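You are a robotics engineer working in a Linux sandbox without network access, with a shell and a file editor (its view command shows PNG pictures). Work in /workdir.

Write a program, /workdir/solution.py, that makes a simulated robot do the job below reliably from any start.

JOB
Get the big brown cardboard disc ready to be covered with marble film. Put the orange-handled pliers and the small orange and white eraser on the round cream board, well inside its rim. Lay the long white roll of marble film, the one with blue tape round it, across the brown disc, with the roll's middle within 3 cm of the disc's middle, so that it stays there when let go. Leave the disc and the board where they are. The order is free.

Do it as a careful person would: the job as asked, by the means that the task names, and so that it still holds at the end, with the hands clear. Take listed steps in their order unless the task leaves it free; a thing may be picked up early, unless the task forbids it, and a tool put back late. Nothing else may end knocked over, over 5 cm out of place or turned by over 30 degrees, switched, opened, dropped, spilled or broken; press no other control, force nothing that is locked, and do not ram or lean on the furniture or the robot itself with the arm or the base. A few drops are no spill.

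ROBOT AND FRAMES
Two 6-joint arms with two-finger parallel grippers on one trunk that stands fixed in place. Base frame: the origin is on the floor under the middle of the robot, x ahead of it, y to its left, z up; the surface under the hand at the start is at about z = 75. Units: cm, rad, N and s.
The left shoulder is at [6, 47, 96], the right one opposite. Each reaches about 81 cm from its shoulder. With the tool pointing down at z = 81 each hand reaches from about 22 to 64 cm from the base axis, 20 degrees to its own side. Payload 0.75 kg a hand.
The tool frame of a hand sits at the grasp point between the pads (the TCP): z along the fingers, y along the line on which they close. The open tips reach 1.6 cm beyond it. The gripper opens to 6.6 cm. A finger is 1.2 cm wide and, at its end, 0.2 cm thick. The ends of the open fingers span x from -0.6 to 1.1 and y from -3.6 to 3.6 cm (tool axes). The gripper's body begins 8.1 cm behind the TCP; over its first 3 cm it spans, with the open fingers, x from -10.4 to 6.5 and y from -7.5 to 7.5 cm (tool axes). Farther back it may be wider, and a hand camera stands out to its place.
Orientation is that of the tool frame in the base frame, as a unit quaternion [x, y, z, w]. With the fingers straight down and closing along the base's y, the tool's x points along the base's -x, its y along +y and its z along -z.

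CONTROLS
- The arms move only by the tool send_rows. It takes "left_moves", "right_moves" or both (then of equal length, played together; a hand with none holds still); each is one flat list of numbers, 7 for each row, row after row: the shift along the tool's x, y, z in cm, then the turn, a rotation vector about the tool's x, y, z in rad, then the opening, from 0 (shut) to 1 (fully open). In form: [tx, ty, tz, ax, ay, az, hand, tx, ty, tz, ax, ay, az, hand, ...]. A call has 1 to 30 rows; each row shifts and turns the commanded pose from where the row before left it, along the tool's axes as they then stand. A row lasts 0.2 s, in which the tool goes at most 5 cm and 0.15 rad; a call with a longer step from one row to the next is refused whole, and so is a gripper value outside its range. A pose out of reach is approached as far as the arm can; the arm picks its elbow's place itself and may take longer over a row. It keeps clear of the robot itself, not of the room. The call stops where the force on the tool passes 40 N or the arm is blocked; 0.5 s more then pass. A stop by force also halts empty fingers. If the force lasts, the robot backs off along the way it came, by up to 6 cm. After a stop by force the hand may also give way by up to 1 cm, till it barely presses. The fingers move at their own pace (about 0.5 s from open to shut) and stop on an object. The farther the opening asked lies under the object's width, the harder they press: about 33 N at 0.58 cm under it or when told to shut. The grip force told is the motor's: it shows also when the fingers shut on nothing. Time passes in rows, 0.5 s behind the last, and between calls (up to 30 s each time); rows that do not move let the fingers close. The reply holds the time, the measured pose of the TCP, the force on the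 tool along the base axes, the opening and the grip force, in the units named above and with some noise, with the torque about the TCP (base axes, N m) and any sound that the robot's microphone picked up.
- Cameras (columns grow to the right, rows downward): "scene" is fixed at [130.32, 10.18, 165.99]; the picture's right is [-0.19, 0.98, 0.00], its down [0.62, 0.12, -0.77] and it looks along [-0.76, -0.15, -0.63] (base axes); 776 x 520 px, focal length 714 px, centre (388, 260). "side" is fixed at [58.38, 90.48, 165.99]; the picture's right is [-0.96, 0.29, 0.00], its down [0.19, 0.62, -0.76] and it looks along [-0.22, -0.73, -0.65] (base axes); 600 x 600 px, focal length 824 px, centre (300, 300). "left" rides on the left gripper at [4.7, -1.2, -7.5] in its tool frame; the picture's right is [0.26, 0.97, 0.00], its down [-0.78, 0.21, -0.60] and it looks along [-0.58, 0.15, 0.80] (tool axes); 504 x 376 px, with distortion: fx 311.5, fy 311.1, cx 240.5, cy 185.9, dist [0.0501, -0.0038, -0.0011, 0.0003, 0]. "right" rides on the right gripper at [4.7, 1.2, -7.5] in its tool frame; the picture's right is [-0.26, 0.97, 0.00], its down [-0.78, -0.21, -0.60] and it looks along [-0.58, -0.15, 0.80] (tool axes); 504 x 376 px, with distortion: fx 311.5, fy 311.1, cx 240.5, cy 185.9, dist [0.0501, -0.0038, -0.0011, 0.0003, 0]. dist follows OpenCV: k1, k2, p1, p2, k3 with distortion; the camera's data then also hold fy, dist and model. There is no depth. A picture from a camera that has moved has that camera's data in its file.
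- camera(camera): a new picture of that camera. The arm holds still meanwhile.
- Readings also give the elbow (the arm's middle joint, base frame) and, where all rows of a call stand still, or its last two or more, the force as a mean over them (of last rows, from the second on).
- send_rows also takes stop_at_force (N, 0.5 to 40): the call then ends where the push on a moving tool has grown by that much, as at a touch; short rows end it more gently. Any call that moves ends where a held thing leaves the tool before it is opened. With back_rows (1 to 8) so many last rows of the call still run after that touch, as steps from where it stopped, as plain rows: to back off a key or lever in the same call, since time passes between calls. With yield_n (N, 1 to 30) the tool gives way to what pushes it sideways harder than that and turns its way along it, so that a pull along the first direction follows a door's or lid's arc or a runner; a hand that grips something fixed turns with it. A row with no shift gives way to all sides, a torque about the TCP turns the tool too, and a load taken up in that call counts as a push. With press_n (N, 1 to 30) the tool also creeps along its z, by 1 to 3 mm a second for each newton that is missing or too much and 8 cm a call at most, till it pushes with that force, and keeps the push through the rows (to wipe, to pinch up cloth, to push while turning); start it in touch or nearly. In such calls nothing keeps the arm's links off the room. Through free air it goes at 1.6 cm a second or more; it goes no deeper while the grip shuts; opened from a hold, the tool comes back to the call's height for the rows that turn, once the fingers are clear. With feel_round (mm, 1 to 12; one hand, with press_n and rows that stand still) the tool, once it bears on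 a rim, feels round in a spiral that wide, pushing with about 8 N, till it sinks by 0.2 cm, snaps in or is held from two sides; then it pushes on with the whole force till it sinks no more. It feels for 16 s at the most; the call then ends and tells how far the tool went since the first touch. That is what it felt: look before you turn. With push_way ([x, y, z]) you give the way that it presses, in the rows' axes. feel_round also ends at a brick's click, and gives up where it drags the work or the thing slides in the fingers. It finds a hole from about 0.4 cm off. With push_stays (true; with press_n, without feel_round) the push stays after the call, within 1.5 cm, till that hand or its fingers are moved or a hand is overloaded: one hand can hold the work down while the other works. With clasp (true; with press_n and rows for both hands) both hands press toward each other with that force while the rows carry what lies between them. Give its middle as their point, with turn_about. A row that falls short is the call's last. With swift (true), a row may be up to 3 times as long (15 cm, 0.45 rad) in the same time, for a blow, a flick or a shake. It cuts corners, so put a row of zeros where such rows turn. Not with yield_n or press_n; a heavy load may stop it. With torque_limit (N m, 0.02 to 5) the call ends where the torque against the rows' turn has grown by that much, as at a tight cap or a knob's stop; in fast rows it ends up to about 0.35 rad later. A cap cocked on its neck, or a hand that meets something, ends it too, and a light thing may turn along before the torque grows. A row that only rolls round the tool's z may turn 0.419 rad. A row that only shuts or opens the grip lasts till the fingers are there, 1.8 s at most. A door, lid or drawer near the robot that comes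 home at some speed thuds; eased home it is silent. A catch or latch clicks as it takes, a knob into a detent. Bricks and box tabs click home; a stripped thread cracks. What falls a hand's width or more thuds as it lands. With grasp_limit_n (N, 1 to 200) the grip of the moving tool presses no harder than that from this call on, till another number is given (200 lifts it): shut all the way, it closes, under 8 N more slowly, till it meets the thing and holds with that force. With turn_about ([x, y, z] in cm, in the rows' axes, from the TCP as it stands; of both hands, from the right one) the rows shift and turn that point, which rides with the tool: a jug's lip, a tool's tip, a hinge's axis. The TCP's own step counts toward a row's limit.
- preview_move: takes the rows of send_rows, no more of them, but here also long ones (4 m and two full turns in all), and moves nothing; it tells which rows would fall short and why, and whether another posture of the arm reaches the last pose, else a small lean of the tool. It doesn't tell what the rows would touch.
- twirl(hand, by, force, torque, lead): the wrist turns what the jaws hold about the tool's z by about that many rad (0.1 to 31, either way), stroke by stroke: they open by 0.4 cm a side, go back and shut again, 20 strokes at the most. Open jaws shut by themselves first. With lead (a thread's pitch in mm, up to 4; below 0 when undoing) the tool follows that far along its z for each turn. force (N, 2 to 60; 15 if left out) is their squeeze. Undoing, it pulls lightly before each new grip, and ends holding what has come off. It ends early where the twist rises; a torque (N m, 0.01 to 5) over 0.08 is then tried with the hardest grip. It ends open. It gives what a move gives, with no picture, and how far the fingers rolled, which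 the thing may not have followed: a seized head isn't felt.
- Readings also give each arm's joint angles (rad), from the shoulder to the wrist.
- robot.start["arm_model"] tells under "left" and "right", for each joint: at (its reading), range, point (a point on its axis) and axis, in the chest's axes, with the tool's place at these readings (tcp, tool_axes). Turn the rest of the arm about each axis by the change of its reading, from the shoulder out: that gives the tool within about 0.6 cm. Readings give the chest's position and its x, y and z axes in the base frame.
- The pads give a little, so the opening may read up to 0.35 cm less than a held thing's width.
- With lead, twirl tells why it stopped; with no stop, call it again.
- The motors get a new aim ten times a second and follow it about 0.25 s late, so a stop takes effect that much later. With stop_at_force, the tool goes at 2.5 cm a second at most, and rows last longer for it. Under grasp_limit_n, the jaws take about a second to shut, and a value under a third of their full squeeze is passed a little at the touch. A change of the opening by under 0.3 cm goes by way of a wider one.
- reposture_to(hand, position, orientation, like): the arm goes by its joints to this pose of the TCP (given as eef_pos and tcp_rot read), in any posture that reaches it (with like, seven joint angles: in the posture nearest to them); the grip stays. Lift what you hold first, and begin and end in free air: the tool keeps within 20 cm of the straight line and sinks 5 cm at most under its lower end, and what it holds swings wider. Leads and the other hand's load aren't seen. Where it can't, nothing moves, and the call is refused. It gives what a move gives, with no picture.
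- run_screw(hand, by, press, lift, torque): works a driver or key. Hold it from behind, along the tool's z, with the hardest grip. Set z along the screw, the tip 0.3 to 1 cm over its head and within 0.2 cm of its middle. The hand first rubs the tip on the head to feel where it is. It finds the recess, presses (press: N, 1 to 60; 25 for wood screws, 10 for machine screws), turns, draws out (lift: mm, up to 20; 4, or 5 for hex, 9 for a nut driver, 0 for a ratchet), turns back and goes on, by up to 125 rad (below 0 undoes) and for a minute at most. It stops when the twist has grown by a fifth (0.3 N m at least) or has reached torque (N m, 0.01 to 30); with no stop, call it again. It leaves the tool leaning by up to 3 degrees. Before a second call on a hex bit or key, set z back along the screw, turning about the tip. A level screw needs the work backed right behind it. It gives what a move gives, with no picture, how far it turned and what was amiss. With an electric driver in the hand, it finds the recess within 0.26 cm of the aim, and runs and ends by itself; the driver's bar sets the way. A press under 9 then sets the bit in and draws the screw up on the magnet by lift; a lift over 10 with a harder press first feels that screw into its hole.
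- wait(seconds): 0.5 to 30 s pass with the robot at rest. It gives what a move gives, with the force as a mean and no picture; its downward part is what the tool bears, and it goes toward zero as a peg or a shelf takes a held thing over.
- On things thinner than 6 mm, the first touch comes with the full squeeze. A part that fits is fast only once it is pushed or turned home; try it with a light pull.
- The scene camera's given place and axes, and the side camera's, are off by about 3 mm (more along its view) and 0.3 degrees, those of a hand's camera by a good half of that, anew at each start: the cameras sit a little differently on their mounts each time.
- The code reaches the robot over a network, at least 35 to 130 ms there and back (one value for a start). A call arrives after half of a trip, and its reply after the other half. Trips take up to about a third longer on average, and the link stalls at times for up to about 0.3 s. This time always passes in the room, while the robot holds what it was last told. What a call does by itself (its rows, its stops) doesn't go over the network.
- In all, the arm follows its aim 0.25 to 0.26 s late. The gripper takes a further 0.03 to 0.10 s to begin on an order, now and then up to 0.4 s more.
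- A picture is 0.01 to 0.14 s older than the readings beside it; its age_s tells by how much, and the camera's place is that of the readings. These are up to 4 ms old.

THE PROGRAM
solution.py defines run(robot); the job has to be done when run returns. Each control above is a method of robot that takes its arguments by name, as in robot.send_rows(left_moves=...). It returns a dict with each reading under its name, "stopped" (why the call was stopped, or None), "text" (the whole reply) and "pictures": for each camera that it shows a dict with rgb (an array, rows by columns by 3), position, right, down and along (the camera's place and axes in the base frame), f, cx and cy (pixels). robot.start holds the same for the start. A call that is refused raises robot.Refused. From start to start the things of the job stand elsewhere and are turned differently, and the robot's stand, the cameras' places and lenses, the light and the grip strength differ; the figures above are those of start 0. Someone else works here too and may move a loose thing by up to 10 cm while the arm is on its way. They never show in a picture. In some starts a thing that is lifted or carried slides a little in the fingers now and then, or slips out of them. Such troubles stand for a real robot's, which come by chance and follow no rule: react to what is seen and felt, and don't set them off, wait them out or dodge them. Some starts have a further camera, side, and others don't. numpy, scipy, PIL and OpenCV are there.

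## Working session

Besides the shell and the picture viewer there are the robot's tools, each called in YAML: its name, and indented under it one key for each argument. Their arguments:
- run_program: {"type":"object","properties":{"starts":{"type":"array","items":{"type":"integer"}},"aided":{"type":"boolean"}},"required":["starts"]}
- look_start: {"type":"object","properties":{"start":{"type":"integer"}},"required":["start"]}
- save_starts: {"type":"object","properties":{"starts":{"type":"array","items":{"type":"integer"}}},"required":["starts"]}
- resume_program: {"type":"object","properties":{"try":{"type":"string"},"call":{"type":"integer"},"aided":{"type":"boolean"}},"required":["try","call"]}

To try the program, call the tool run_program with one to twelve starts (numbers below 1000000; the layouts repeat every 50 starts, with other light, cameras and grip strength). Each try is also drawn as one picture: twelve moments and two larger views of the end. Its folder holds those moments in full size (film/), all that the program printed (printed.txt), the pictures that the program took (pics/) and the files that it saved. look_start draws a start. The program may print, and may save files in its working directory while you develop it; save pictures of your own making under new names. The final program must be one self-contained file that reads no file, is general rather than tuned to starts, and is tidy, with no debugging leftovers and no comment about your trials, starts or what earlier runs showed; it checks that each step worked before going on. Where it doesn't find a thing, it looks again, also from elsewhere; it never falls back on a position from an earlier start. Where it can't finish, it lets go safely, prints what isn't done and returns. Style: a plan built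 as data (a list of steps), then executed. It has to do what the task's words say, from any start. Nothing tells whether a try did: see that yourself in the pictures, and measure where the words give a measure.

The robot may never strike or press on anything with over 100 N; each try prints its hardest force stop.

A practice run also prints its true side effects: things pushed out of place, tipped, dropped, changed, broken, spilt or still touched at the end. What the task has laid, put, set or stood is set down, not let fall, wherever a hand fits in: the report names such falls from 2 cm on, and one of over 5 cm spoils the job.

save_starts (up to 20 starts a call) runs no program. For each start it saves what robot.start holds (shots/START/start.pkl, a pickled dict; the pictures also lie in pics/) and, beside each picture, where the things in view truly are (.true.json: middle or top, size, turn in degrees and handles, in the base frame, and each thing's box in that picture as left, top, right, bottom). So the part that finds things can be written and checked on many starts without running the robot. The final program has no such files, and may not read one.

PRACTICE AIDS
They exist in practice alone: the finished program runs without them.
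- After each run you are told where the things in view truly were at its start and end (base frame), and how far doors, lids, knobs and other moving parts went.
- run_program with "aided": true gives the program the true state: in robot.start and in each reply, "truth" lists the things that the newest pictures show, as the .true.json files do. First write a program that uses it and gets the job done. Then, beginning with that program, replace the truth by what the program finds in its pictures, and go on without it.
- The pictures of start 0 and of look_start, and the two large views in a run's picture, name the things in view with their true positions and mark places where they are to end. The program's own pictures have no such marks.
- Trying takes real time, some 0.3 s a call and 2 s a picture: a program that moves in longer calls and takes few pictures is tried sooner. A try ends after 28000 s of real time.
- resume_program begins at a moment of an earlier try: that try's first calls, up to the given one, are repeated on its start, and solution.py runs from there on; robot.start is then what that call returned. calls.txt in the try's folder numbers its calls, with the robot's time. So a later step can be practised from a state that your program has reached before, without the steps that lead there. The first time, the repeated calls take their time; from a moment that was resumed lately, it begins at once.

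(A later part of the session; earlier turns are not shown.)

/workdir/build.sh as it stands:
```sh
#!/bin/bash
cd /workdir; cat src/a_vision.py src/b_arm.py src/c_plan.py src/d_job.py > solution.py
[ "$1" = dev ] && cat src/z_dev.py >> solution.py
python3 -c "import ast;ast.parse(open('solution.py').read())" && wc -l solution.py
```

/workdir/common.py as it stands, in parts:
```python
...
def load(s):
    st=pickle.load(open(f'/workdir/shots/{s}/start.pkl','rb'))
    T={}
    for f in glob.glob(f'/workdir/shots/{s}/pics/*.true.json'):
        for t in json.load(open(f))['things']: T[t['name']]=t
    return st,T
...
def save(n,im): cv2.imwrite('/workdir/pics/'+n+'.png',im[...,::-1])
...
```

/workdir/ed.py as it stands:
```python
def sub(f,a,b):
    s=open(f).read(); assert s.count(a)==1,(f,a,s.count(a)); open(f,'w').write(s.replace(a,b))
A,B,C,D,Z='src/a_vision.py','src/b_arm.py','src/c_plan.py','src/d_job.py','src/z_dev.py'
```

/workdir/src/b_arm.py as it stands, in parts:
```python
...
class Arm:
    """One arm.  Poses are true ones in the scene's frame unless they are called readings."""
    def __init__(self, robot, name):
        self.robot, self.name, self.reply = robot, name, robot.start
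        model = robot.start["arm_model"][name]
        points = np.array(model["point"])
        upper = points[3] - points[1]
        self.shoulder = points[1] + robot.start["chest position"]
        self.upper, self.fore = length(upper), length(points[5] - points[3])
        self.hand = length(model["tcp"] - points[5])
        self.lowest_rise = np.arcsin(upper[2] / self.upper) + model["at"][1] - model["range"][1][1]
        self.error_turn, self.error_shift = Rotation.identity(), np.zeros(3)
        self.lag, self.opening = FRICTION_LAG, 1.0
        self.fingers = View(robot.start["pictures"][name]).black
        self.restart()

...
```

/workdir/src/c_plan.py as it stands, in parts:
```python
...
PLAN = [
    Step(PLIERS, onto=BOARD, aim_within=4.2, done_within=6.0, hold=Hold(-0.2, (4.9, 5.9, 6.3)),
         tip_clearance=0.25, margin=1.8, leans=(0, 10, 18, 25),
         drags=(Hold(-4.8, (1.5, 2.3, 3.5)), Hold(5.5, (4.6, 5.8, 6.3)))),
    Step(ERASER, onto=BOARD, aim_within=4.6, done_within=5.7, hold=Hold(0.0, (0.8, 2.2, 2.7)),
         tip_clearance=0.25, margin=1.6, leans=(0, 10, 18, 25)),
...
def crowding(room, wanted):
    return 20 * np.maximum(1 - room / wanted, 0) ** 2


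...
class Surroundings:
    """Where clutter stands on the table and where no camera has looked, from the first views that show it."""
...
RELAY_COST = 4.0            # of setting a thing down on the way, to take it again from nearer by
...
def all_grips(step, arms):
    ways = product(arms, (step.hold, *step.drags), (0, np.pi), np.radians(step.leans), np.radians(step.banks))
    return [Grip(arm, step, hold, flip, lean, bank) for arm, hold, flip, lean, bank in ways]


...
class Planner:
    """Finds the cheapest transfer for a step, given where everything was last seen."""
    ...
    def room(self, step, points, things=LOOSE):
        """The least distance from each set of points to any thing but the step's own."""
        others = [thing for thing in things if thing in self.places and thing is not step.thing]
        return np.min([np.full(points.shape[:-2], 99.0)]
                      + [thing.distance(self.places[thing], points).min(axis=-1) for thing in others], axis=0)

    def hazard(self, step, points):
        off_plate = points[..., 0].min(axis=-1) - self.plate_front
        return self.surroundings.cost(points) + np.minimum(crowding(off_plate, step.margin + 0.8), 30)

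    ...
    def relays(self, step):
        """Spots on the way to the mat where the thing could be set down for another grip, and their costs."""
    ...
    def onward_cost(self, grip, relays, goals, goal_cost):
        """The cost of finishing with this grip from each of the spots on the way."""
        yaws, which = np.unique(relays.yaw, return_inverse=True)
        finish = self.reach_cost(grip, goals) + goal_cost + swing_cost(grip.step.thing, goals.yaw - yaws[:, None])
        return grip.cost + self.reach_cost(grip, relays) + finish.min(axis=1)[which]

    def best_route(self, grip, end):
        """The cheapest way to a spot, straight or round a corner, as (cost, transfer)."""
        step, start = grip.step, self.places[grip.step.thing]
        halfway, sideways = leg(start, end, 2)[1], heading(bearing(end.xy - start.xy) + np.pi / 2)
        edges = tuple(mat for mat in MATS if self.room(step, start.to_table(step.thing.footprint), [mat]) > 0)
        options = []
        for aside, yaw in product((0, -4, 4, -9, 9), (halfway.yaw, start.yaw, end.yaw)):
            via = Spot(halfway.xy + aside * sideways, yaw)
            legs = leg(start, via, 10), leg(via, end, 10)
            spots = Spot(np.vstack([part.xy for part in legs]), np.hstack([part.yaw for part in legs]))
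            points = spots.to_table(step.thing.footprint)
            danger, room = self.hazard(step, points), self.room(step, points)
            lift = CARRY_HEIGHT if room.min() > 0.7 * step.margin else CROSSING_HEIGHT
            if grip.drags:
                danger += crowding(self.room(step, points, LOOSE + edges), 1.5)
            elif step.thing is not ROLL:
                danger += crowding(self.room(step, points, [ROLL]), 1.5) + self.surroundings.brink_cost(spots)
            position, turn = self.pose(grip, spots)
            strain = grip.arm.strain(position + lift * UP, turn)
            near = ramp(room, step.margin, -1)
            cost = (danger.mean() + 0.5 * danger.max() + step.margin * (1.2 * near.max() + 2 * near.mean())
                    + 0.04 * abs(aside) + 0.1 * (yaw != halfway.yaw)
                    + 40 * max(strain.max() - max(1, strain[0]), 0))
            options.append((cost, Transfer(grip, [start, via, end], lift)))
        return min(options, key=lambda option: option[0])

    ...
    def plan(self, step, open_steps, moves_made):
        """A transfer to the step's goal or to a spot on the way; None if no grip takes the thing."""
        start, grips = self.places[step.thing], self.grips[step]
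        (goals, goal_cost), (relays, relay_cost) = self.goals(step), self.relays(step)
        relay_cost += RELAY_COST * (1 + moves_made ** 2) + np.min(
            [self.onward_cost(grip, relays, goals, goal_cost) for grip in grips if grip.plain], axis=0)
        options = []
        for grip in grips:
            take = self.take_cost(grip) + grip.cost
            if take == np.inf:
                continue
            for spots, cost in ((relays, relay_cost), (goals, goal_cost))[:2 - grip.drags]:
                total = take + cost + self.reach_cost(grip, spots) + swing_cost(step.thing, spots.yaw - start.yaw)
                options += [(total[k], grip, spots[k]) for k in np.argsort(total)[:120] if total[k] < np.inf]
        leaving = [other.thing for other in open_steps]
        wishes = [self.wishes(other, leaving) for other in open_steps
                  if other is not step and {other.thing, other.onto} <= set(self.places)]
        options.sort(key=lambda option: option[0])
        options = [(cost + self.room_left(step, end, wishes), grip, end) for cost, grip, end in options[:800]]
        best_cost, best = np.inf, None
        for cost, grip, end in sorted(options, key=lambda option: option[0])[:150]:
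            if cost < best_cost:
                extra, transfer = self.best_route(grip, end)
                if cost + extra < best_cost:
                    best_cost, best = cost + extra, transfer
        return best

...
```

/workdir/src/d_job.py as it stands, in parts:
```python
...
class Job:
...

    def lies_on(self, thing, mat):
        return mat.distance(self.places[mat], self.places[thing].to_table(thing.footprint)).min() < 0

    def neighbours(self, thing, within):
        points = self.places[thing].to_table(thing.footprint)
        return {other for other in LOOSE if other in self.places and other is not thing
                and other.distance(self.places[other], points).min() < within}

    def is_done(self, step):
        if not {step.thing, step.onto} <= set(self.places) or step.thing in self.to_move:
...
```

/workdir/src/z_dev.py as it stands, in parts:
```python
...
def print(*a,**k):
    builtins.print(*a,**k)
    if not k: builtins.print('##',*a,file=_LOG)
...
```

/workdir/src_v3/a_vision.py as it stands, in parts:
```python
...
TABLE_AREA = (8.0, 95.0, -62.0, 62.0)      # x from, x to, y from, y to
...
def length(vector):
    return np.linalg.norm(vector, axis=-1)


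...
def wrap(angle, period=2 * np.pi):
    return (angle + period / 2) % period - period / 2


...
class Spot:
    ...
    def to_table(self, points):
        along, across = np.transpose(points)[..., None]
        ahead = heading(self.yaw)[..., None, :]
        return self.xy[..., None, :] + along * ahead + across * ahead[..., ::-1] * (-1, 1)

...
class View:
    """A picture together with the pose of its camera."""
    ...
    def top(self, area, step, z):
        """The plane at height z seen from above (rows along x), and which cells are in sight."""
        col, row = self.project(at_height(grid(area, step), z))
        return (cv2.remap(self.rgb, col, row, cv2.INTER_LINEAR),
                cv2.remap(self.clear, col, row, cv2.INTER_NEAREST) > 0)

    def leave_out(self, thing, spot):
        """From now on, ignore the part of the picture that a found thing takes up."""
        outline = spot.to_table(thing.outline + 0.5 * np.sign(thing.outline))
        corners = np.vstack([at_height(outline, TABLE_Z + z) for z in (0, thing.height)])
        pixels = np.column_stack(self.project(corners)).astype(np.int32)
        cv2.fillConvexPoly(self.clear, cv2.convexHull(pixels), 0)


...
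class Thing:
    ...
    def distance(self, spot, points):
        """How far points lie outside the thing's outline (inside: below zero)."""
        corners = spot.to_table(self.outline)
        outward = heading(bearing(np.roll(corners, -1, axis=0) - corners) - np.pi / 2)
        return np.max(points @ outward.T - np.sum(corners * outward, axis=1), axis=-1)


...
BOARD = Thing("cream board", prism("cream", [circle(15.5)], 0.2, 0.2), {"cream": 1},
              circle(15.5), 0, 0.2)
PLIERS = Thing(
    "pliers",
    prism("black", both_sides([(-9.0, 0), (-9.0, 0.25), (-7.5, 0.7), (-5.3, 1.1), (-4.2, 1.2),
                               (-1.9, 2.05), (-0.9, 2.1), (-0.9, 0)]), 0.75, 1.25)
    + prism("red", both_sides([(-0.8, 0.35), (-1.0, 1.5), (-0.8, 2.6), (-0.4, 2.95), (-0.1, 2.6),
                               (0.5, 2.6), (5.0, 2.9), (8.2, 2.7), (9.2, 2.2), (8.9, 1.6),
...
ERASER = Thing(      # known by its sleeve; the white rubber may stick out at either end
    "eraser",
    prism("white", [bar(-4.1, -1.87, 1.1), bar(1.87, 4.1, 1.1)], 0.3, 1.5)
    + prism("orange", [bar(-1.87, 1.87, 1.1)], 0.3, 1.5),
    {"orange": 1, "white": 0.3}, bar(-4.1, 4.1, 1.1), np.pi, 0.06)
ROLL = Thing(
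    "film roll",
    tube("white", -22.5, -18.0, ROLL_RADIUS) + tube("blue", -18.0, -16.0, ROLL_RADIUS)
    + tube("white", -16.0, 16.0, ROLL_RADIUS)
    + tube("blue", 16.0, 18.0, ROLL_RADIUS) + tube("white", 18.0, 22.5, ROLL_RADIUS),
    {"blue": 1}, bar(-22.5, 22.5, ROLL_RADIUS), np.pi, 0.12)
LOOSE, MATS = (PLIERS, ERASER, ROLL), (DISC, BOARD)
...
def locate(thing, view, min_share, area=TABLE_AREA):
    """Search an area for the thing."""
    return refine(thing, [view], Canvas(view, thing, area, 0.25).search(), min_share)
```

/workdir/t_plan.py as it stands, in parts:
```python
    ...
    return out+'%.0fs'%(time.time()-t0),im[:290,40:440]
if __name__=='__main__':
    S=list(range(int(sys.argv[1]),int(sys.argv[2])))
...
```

resume_program:
  try: "013_start83"
  call: 30

```text
start 83: the program crashed; ended at 48 s after 0 calls; force stops 0; side effects: pliers was let fall 3 cm into its place; picture: runs/014_start83/film.png
truly, at the start (base frame, cm): eraser middle [35.3, -15.5, 75.9], turned -90.0 degrees; cream board top [24.9, 13.4, 75.2], turned 5.0 degrees; pliers middle [30.1, -20.0, 76.0], turned -90.0 degrees; taped marble film roll middle [48.2, -8.3, 77.1], turned -90.0 degrees; brown cardboard disc top [31.0, -20.0, 75.3], turned -90.0 degrees; cream board disc middle [27.0, 13.5, 75.1], turned 5.0 degrees; pliers handle middle [32.5, -17.9, 76.0], turned to -0.0 degrees (shut 0.0, open 22.0); cardboard disc middle [31.0, -20.0, 75.2], turned -90.0 degrees; plain cardboard petal middle [45.4, 27.5, 75.1], turned -76.0 degrees; mirror piece middle [42.0, 35.9, 75.5], turned -1.0 degrees; mirror piece middle [44.9, 36.2, 75.5], turned 34.0 degrees; glue gun stand middle [49.3, -44.3, 76.6], turned to -0.0 degrees (shut 0.0, open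 135.0); mirror piece middle [42.3, 38.0, 75.5], turned -7.0 degrees; plain cardboard petal middle [59.4, 27.8, 75.1], turned -98.0 degrees; mirror piece middle [40.6, 40.0, 75.5], turned -44.0 degrees; mirror piece middle [44.2, 39.3, 75.5], turned 46.0 degrees
truly, at the end (base frame, cm): eraser middle [35.4, -15.5, 75.9], turned -90.0 degrees; cream board top [24.9, 13.4, 75.2], turned 5.0 degrees; pliers middle [30.0, -13.4, 76.0], turned -92.0 degrees; taped marble film roll middle [48.2, -8.3, 77.1], turned -90.0 degrees; brown cardboard disc top [31.0, -19.9, 75.3], turned -90.0 degrees; pliers handle middle [32.5, -11.5, 76.0], turned to -0.0 degrees (shut 0.0, open 22.0); cardboard disc middle [31.0, -19.9, 75.2], turned -90.0 degrees; cream board disc middle [27.0, 13.5, 75.1], turned 5.0 degrees; glue gun stand middle [49.3, -44.3, 76.6], turned to -0.0 degrees (shut 0.0, open 135.0); plain cardboard petal middle [45.4, 27.5, 75.1], turned -76.0 degrees
truly, parts that move: pliers handle turns from 0 (shut) to 22 (open) degrees: -0 at the start, -0 to -0 on the way, -0 at the end; glue gun stand turns from 0 (shut) to 135 (open) degrees: -0 at the start, -0 to -0 on the way, -0 at the end; glue gun trigger turns from 0 (shut) to 16 (open) degrees: -0 at the start, -0 to -0 on the way, -0 at the end
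", line 88, in _run_code
          ~~~~~~~~~~~~~~^^^^^^^^^^^^^^^
  File "<frozen runpy>", line 294, in run_path
  File "<frozen runpy>", line 98, in _run_module_code
  File "<frozen runpy>", line 88, in _run_code
  File "solution.py", line 1314, in <module>
    _MODEL={"left": {"at": [0.92101, 0.37315, 0.0, 1.32994, 0.0007, 1.45054, 0.92049], "range": [[-3.05433, 3.05433], [-1.81514, 1.22173], [0.0, 0.0], [0.03491, 3.10669], [-3.05433, 3.05433], [-1.8326, 2.19911], [-3.05433, 3.05433]], "point": [[6.0, 47.0, -4.8], [6.0, 47.0, 0.0], [6.0, 47.0, 0.0], [15.97, 33.88, 25.76], [27.97, 18.09, 23.12], [33.97, 10.2, 21.8], [33.88, 10.3, 11.33]], "axis": [[0.0, 0.0, -1.0], [0.7962, 0.605, 0.0], [0.0, 0.0, 0.0], [0.7962, 0.605, 0.0], [-0.5997, 0.7892, 0.1321], [0.7961, 0.6051, -0.0007], [0.0079, -0.0093, 0.9999]], "slides": [false, false, false, false, false, false, false], "tcp": [33.81, 10.38, 1.83], "tool_axes": [[-1.0, -0.0005, 0.0071], [-0.0004, 1.0, 0.0093], [-0.0071, 0.0093, -0.9999]]}, "right": {"at": [0.58538, 0.21677, 0.0, 1.38823, 0.00105, 1.54741, 0.58277], "range": [[-3.05433, 3.05433], [-1.81514, 1.22173], [0.0, 0.0], [0.03491, 3.10669], [-3.05433, 3.05433], [-1.8326, 2.19911], [-3.05433, 3.05433]], "point": [[6.0, -47.0, -4.81], [6.0, -47.0, 0.0], [6.0, -47.0, 0.0], [16.23, -40.22, 28.02], [32.89, -29.18, 27.33], [41.22, -23.65, 26.99], [41.12, -23.71, 16.51]], "axis": [[0.0, 0.0, 1.0], [-0.5525, 0.8335, 0.0], [0.0, 0.0, 0.0], [-0.5525, 0.8335, 0.0], [0.833, 0.5522, -0.0343], [-0.5525, 0.8335, 0.001], [-0.0097, -0.0053, -0.9999]], "slides": [false, false, false, false, false, false, false], "tcp": [41.03, -23.76, 7.01], "tool_axes": [[-1.0, -0.0018, 0.0089], [-0.0018, 1.0, -0.0052], [-0.0089, -0.0053, -0.9999]]}}
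                                                                                                                                                                                                                                                                                                                                                                                                                                                                                                                                                                                          ^^^^^
NameError: name 'false' is not defined. Did you mean: 'False'?
```

```bash
cd /workdir && sed -i 's/false/False/g' src/z_dev.py && ./build.sh dev
```

```text
1326 solution.py
```

resume_program:
  try: "013_start83"
  call: 30

```text
start 83: the program ran to its end; ended at 283 s after 187 calls; force stops 0; side effects: none; picture: runs/015_start83/film.png
truly, at the start (base frame, cm): eraser middle [35.3, -15.5, 75.9], turned -90.0 degrees; cream board top [24.9, 13.4, 75.2], turned 5.0 degrees; pliers middle [30.1, -20.0, 76.0], turned -90.0 degrees; taped marble film roll middle [48.2, -8.3, 77.1], turned -90.0 degrees; brown cardboard disc top [31.0, -20.0, 75.3], turned -90.0 degrees; cream board disc middle [27.0, 13.5, 75.1], turned 5.0 degrees; pliers handle middle [32.5, -17.9, 76.0], turned to -0.0 degrees (shut 0.0, open 22.0); cardboard disc middle [31.0, -20.0, 75.2], turned -90.0 degrees; plain cardboard petal middle [45.4, 27.5, 75.1], turned -76.0 degrees; mirror piece middle [42.0, 35.9, 75.5], turned -1.0 degrees; mirror piece middle [44.9, 36.2, 75.5], turned 34.0 degrees; glue gun stand middle [49.3, -44.3, 76.6], turned to -0.0 degrees (shut 0.0, open 135.0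); mirror piece middle [42.3, 38.0, 75.5], turned -7.0 degrees; plain cardboard petal middle [59.4, 27.8, 75.1], turned -98.0 degrees; mirror piece middle [40.6, 40.0, 75.5], turned -44.0 degrees; mirror piece middle [44.2, 39.3, 75.5], turned 46.0 degrees
truly, at the end (base frame, cm): eraser middle [24.7, 9.7, 75.7], turned -75.0 degrees; cream board top [22.1, 15.4, 75.2], turned 16.0 degrees; pliers middle [27.3, 16.9, 75.9], turned -59.0 degrees; taped marble film roll middle [31.1, -19.6, 77.4], turned -91.0 degrees; brown cardboard disc top [31.1, -20.0, 75.3], turned -91.0 degrees; cream board disc middle [24.2, 15.9, 75.1], turned 16.0 degrees; pliers handle middle [28.4, 19.8, 75.8], turned to 0.0 degrees (shut 0.0, open 22.0); cardboard disc middle [31.1, -19.9, 75.2], turned -91.0 degrees
truly, parts that move: pliers handle turns from 0 (shut) to 22 (open) degrees: -0 at the start, -0 to -0 on the way, 0 at the end; glue gun stand turns from 0 (shut) to 135 (open) degrees: -0 at the start, -0 to -0 on the way, -0 at the end; glue gun trigger turns from 0 (shut) to 16 (open) degrees: -0 at the start, -0 to -0 on the way, -0 at the end
pliers onto the cream board: right hand, from (30.4, -13.4) at 88 deg to (36.5, 0.6) at 68 deg
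pliers onto the cream board: left hand, from (36.6, 1.0) at 67 deg to (27.7, 17.5) at 120 deg
eraser onto the cream board: right hand, from (35.5, -14.1) at 87 deg to (23.6, 11.6) at 105 deg
film roll onto the brown disc: right hand, from (47.8, -8.0) at 90 deg to (30.6, -19.4) at 88 deg
All steps are done.
```

```bash
cd /workdir && grep -v "^    [Tm]" runs/015_start83/log.txt | cut -c1-230 | head -60
```

```text
resumed ['stopped', 'text', 'time', 'left_eef_pos', 'left_tcp_rot', 'left_ft_force', 'left_ft_torque', 'left_finger_gap', 'left_grasp_force', 'left_joint angles', 'left_elbow', 'right_eef_pos', 'right_tcp_rot', 'right_ft_force', '
  look [-0.75 -2.08 -0.21] [-0.51 -0.67 -0.02]
  look [-1.6   0.43 -1.24] [-0.47 -0.13 -0.07]
survey pliers (30.4, -13.4) at 88 deg m0.95 | eraser (34.9, -14.1) at 91 deg m0.94 | film ro (47.8, -8.0) at 90 deg m0.83 | brown d (30.5, -19.2) at -1 deg m0.91 | cream b (26.5, 13.9) at -1 deg m0.91
plan right along -4.8 flip 0 lean 0 bank 0 lift 3.7 (30.4, -13.4) at 88 deg (41.7, -10.0) at 88 deg (36.5, 0.6) at 68 deg
## pliers onto the cream board: right hand, from (30.4, -13.4) at 88 deg to (36.5, 0.6) at 68 deg
  gap 6.6 -> 6.53 0.1 F [2.2 6.3 1.4]
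  look [-1.22 -0.48 -2.21] [-0.42 -0.08 -0.07]
  look [-1.24 -0.66 -2.08] [-0.4  -0.06 -0.08]
  recheck pliers (30.4, -13.2) at 88 deg [0.05 0.21] 0.3 m0.97
  recheck pliers (30.5, -13.1) at 88 deg [0.01 0.04] 0.4 m0.97
  gap 4.7 -> 4.67 0.1 F [0.7 0.8 4.8]
  touch 0.05
  gap 0.0 -> 2.83 22.8 F [ 2.4  1.7 -2.3]
  gap 0.0 -> 2.83 22.3 F [ 3.   1.8 -2.3]
  carried err [ 0.46 -0.26  0.08] [-11.4 -17.4   0.7] 2.27
  touch 0.44
  gap 3.67 -> 3.64 0.1 F [ 5.4  7.  -5.2]
survey pliers (36.6, 1.0) at 67 deg m0.97 | eraser (35.5, -14.1) at 86 deg m0.97 | film ro (47.8, -8.0) at 90 deg m0.83 | brown d (30.7, -19.3) at -0 deg m0.92 | cream b (23.7, 16.2) at 0 deg m0.92
plan left along -0.2 flip 180 lean 10 bank 0 lift 2.7 (36.6, 1.0) at 67 deg (32.1, 9.2) at 93 deg (27.7, 17.5) at 120 deg
## pliers onto the cream board: left hand, from (36.6, 1.0) at 67 deg to (27.7, 17.5) at 120 deg
  gap 6.6 -> 6.6 0.0 F [ 0.3 -0.1  0.8]
  look [ 1.05 -2.59 -0.04] [-0.55 -0.49 -0.1 ]
  look [ 0.91 -2.78 -0.39] [-0.56 -0.37 -0.18]
  recheck pliers (36.6, 0.9) at 67 deg [-0.03 -0.1 ] -0.1 m0.99
  recheck pliers (36.6, 0.7) at 67 deg [ 0.04 -0.13] -0.2 m0.99
  gap 6.6 -> 6.6 0.1 F [ 3.  -2.9  5.2]
  touch 0.34
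  gap 0.0 -> 5.94 22.3 F [  9.5 -11.   -3.2]
  gap 0.0 -> 5.94 21.9 F [  9.8 -11.5  -3.2]
  carried err [ 0.16 -0.03  0.28] [  9.5 -11.6  -9.7] 5.94
  touch -0.27
  gap 7.34 -> 6.47 0.0 F [ 0.7 -0.7  0. ]
survey pliers (28.0, 17.5) at 121 deg m0.97 | eraser (35.5, -14.1) at 87 deg m0.97 | film ro (47.8, -8.0) at 90 deg m0.83 | brown d (30.6, -19.4) at -2 deg m0.92 | cream b (23.6, 16.2) at 0 deg m0.92
plan right along 0.0 flip 0 lean 18 bank 0 lift 2.7 (35.5, -14.1) at 87 deg (29.6, -1.2) at 96 deg (23.6, 11.6) at 105 deg
## eraser onto the cream board: right hand, from (35.5, -14.1) at 87 deg to (23.6, 11.6) at 105 deg
  gap 6.6 -> 6.55 0.0 F [1.6 6.2 3.4]
  look [-1.22  0.99 -1.68] [-0.44 -0.02 -0.14]
  look [-1.04  0.74 -1.57] [-0.46 -0.02 -0.15]
  recheck eraser (35.5, -14.1) at 87 deg [ 0.01 -0.01] -0.9 m0.96
  recheck eraser (35.5, -14.2) at 86 deg [ 0.01 -0.02] -0.1 m0.98
  gap 4.6 -> 4.58 0.0 F [0.1 0.2 5. ]
  touch 0.2
  gap 0.0 -> 2.09 22.5 F [ 9.2  7.1 -1.1]
  gap 0.0 -> 2.09 22.5 F [ 7.6  8.4 -2.3]
  carried err [ 0.19 -0.15 -0.24] [ -7.9 -23.    2.4] 2.09
  touch 0.24
  gap 3.49 -> 3.49 0.2 F [ 1.1  4.9 -4.5]
survey pliers (28.0, 17.5) at 121 deg m0.97 | eraser (24.2, 11.2) at 105 deg m0.99 | film ro (47.8, -8.0) at 90 deg m0.83 | brown d (30.6, -19.4) at -0 deg m0.92 | cream b (23.8, 16.2) at 0 deg m0.93
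plan right along 0.0 flip 0 lean 20 bank 0 lift 2.7 (47.8, -8.0) at 90 deg (39.2, -13.7) at 89 deg (30.6, -19.4) at 88 deg
## film roll onto the brown disc: right hand, from (47.8, -8.0) at 90 deg to (30.6, -19.4) at 88 deg
  gap 6.6 -> 6.57 0.1 F [2.4 8.6 3.5]
  look [-1.16  0.96 -1.85] [-0.47 -0.03 -0.31]
  look [-1.22  1.08 -1.85] [-0.43 -0.04 -0.26]
  recheck film roll (47.8, -8.0) at 90 deg [0.01 0.01] 0.2 m0.75
  recheck film roll (47.7, -8.0) at 90 deg [-0.13  0.  ] -0.1 m0.75
  gap 6.6 -> 6.57 0.1 F [-3.3 -2.9  3.8]
  touch 0.15
  gap 3.45 -> 4.14 22.9 F [12.1  9.2 -0.9]
  gap 3.45 -> 4.14 21.6 F [11.   8.3 -1. ]
```

View /workdir/runs/015_start83/film.png

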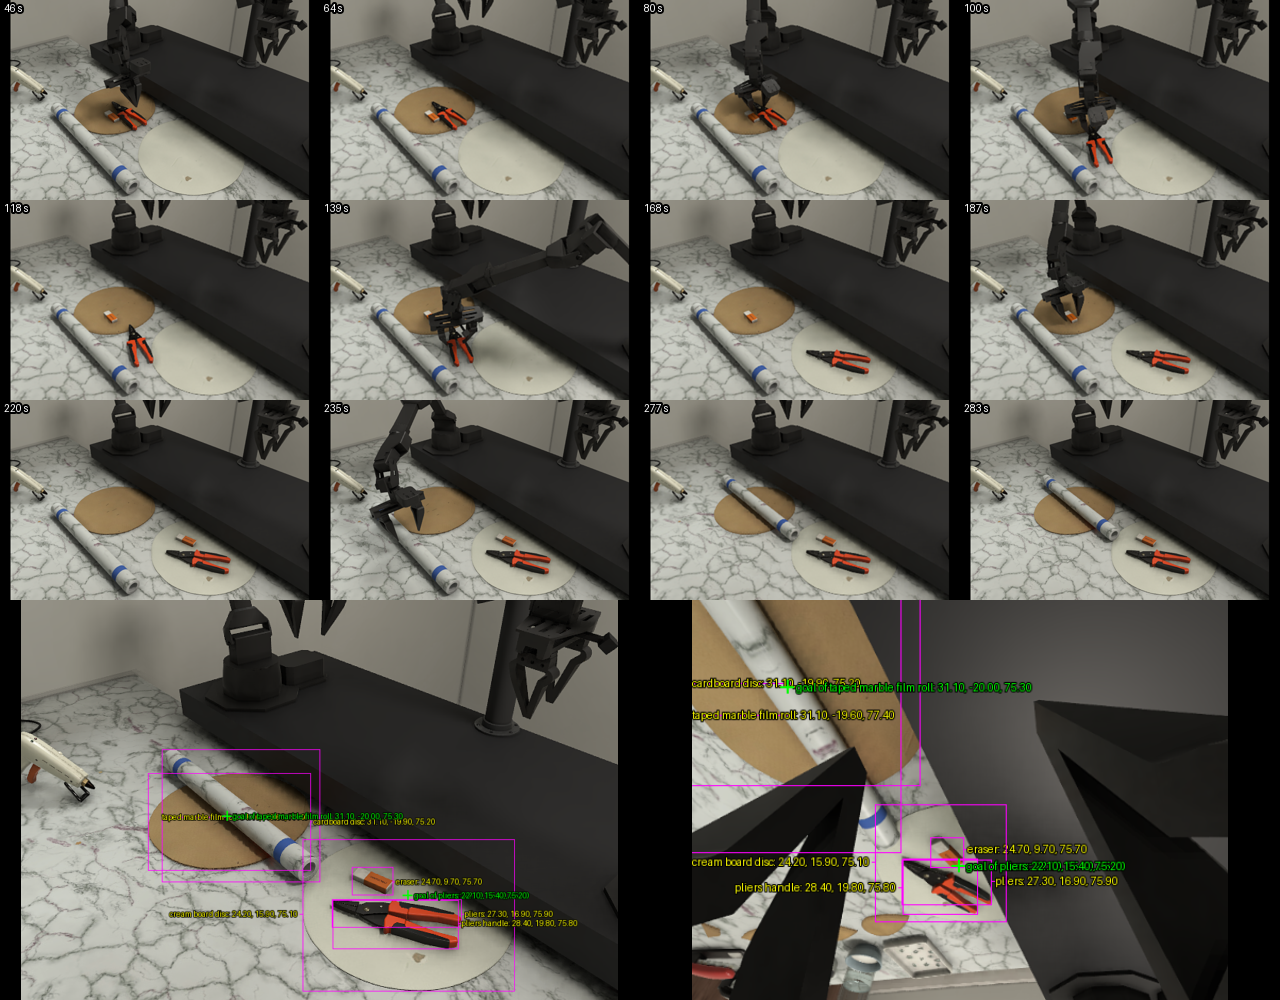

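```bash
cd /workdir && python - <<'E'
from ed import *
sub(C,'''    def hazard(self, step, points):''','''    def lies_on(self, thing, mat):
        return mat.distance(self.places[mat], self.places[thing].to_table(thing.footprint)).min() < 0

    def trailing_cost(self, step, points):
        """The cost of what a thing that trails on the table would run into: other things, and the mats' edges."""
        edges = tuple(mat for mat in MATS if mat in self.places and not self.lies_on(step.thing, mat))
        return crowding(self.room(step, points, LOOSE + edges), 1.5)

    def hazard(self, step, points):''')
sub(C,'''        edges = tuple(mat for mat in MATS if self.room(step, start.to_table(step.thing.footprint), [mat]) > 0)
''','')
sub(C,"danger += crowding(self.room(step, points, LOOSE + edges), 1.5)","danger += self.trailing_cost(step, points)")
sub(C,'''        relay_cost += RELAY_COST * (1 + moves_made ** 2) + np.min(
            [self.onward_cost(grip, relays, goals, goal_cost) for grip in grips if grip.plain], axis=0)
        options = []
''','''        onward = np.min([self.onward_cost(grip, relays, goals, goal_cost) for grip in grips if grip.plain], axis=0)
        by_another = min(onward.min(), 50) + RELAY_COST + 0.2 * length(relays.xy - self.places[step.onto].xy)
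        relay_cost += RELAY_COST * (1 + moves_made ** 2) + np.minimum(onward, by_another)
        here, there = start.to_table(step.thing.footprint), relays.to_table(step.thing.footprint)
        drag_cost = relay_cost + 0.5 * length(relays.xy - start.xy) / step.thing.radius + np.max(
            [self.trailing_cost(step, here + share * (there - here)) for share in np.linspace(0.2, 1, 5)], axis=0)
        options = []
''')
sub(C,"for spots, cost in ((relays, relay_cost), (goals, goal_cost))[:2 - grip.drags]:",
      "for spots, cost in [(relays, drag_cost)] if grip.drags else [(relays, relay_cost), (goals, goal_cost)]:")
E
cat > t_stuck.py <<'E'
import sys,time
exec(''.join(open('src/'+f).read() for f in ('a_vision.py','b_arm.py','c_plan.py')))
from common import load,save
from multiprocessing import Pool
class Rb: pass
def one(s):
    st,T=load(s); rb=Rb(); rb.start=st
    arms=[Arm(rb,'left'),Arm(rb,'right')]
    rng=np.random.default_rng(s)
    v=View(st['pictures']['scene']); P={}
    for group in (LOOSE,MATS):
        for t in group: P[t]=locate(t,v,0.4)
        for t in group: v.leave_out(t,P[t])
    hz=Surroundings([v],P); out='%2d '%s; t0=time.time()
    im=np.clip(v.top(TABLE_AREA,0.25,75)[0]*200,0,255).astype(np.uint8)
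    def draw(t,sp,c): cv2.polylines(im,[np.int32((sp.to_table(t.outline)-TABLE_AREA[::2])[:,::-1]*4)],True,c,1)
    if sys.argv[3]=='p':
        P[PLIERS].xy=P[PLIERS].xy+[rng.uniform(-.2,.3),rng.uniform(3,10)]; i=0
    else:
        P[ROLL].xy=P[ROLL].xy*[0,1]+[rng.uniform(63,72),0]; i=2
        P[PLIERS].xy=P[BOARD].xy+[3,0]; P[ERASER].xy=P[BOARD].xy-[4,0]
    step=PLAN[i]; draw(step.thing,P[step.thing],(0,0,255)); out+=str(P[step.thing])
    for k in range(5):
        pl=Planner(arms,{q:all_grips(q,arms) for q in PLAN},P,hz)
        tr=pl.plan(step,PLAN[i:],k)
        if tr is None: out+=' NONE'; break
        g=tr.grip; P[step.thing]=tr.route[-1]
        d=length(P[step.thing].xy-P[step.onto].xy)
        out+='| %s%s%s l%2.0f%s%s t%.0f m%.0f '%(step.thing.name[0],g.arm.name[0].upper(),'f' if g.flip else '',np.degrees(g.lean),' b' if g.bank else '',' a%d'%g.hold.along if g.drags else '',np.degrees(abs(wrap(tr.route[-1].yaw-tr.route[0].yaw))),length(tr.route[-1].xy-tr.route[0].xy))
        if d<=step.aim_within+.01: out+='d%.1f '%d; draw(step.thing,tr.route[2],(0,160,0)); break
        draw(step.thing,tr.route[1],(255,255,0)); draw(step.thing,tr.route[2],(255,0,255))
    cv2.putText(im,str(s),(5,20),0,0.7,(0,255,0),2)
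    return out+'%.0fs'%(time.time()-t0),im[:290,40:440]
if __name__=='__main__':
    S=list(range(int(sys.argv[1]),int(sys.argv[2])))
    with Pool(2) as p: R=p.map(one,S)
    for o,_ in R: print(o)
    ims=[i for _,i in R]
    save('stuck'+sys.argv[3],np.vstack([np.hstack(ims[i:i+4]) for i in range(0,len(ims),4)]))
E
python t_stuck.py 24 36 p; python t_stuck.py 24 36 r
```

```text
24 (30.9, -15.2) at 91 deg| pR l 0 a-4 t0 m6 | pR l18 t31 m25 d3.5 10s
25 (35.5, -17.2) at 90 deg| pR l25 t0 m30 d4.2 5s
26 (36.2, -15.5) at 91 deg| pR l 0 a-4 t0 m8 | pR l18 t1 m25 d3.5 11s
27 (36.4, -10.0) at 90 deg| pR l 0 a-4 t20 m8 | pLf l25 t5 m27 d2.1 11s
28 (30.8, -11.9) at 90 deg| pLf l18 a5 t40 m18 | pLf l25 t55 m7 d3.5 10s
29 (30.8, -7.6) at 91 deg| pLf l25 t31 m24 d3.5 5s
30 (40.4, -14.9) at 91 deg| pR l 0 a-4 t0 m10 | pR l25 t16 m30 d3.5 11s
31 (36.2, -6.7) at 91 deg| pR l 0 a-4 t0 m11 | pL l 0 t1 m27 d2.8 12s
32 (32.0, -2.8) at 91 deg| pLf l 0 a5 t40 m28 | pLf l10 t6 m7 d2.8 11s
33 (30.5, -13.9) at 91 deg| pR l 0 a5 t20 m6 | pLf l25 t34 m28 d3.5 10s
34 (30.8, 0.3) at 90 deg| pLf l 0 t0 m23 d2.1 9s
35 (31.8, -4.2) at 91 deg| pLf l 0 a5 t20 m28 | pL l 0 t4 m9 d2.8 14s
24 (66.0, -15.7) at 90 deg| fR l10 b a-18 t0 m13 | fR l29 t14 m23 d0.0 11s
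25 (64.4, -7.0) at 90 deg| fR l29 b a-18 t0 m9 | fR l29 b t22 m22 d0.0 9s
26 (67.4, -2.9) at 90 deg NONE3s
27 (69.3, 4.4) at 89 deg NONE3s
28 (70.7, -1.0) at 90 deg NONE3s
29 (63.5, 1.7) at 91 deg| fR l29 b a-18 t30 m10 | fR l29 t11 m27 d0.0 10s
30 (65.1, -10.2) at 90 deg| fR l10 b a-18 t0 m7 | fR l29 b t18 m21 d0.0 8s
31 (71.1, -3.0) at 90 deg NONE2s
32 (64.4, 7.6) at 90 deg| fLf l29 b a18 t0 m17 | fR l29 b t14 m20 d0.0 10s
33 (67.0, -8.8) at 91 deg| fR l29 b a-18 t10 m17 | fR l29 t25 m23 d0.0 11s
34 (63.0, 8.1) at 90 deg| fLf l29 b a13 t0 m12 | fLf l29 t22 m26 d0.0 8s
35 (66.0, 3.0) at 90 deg| fLf l29 b a18 t10 m16 | fR l29 t16 m21 d0.0 9s
```

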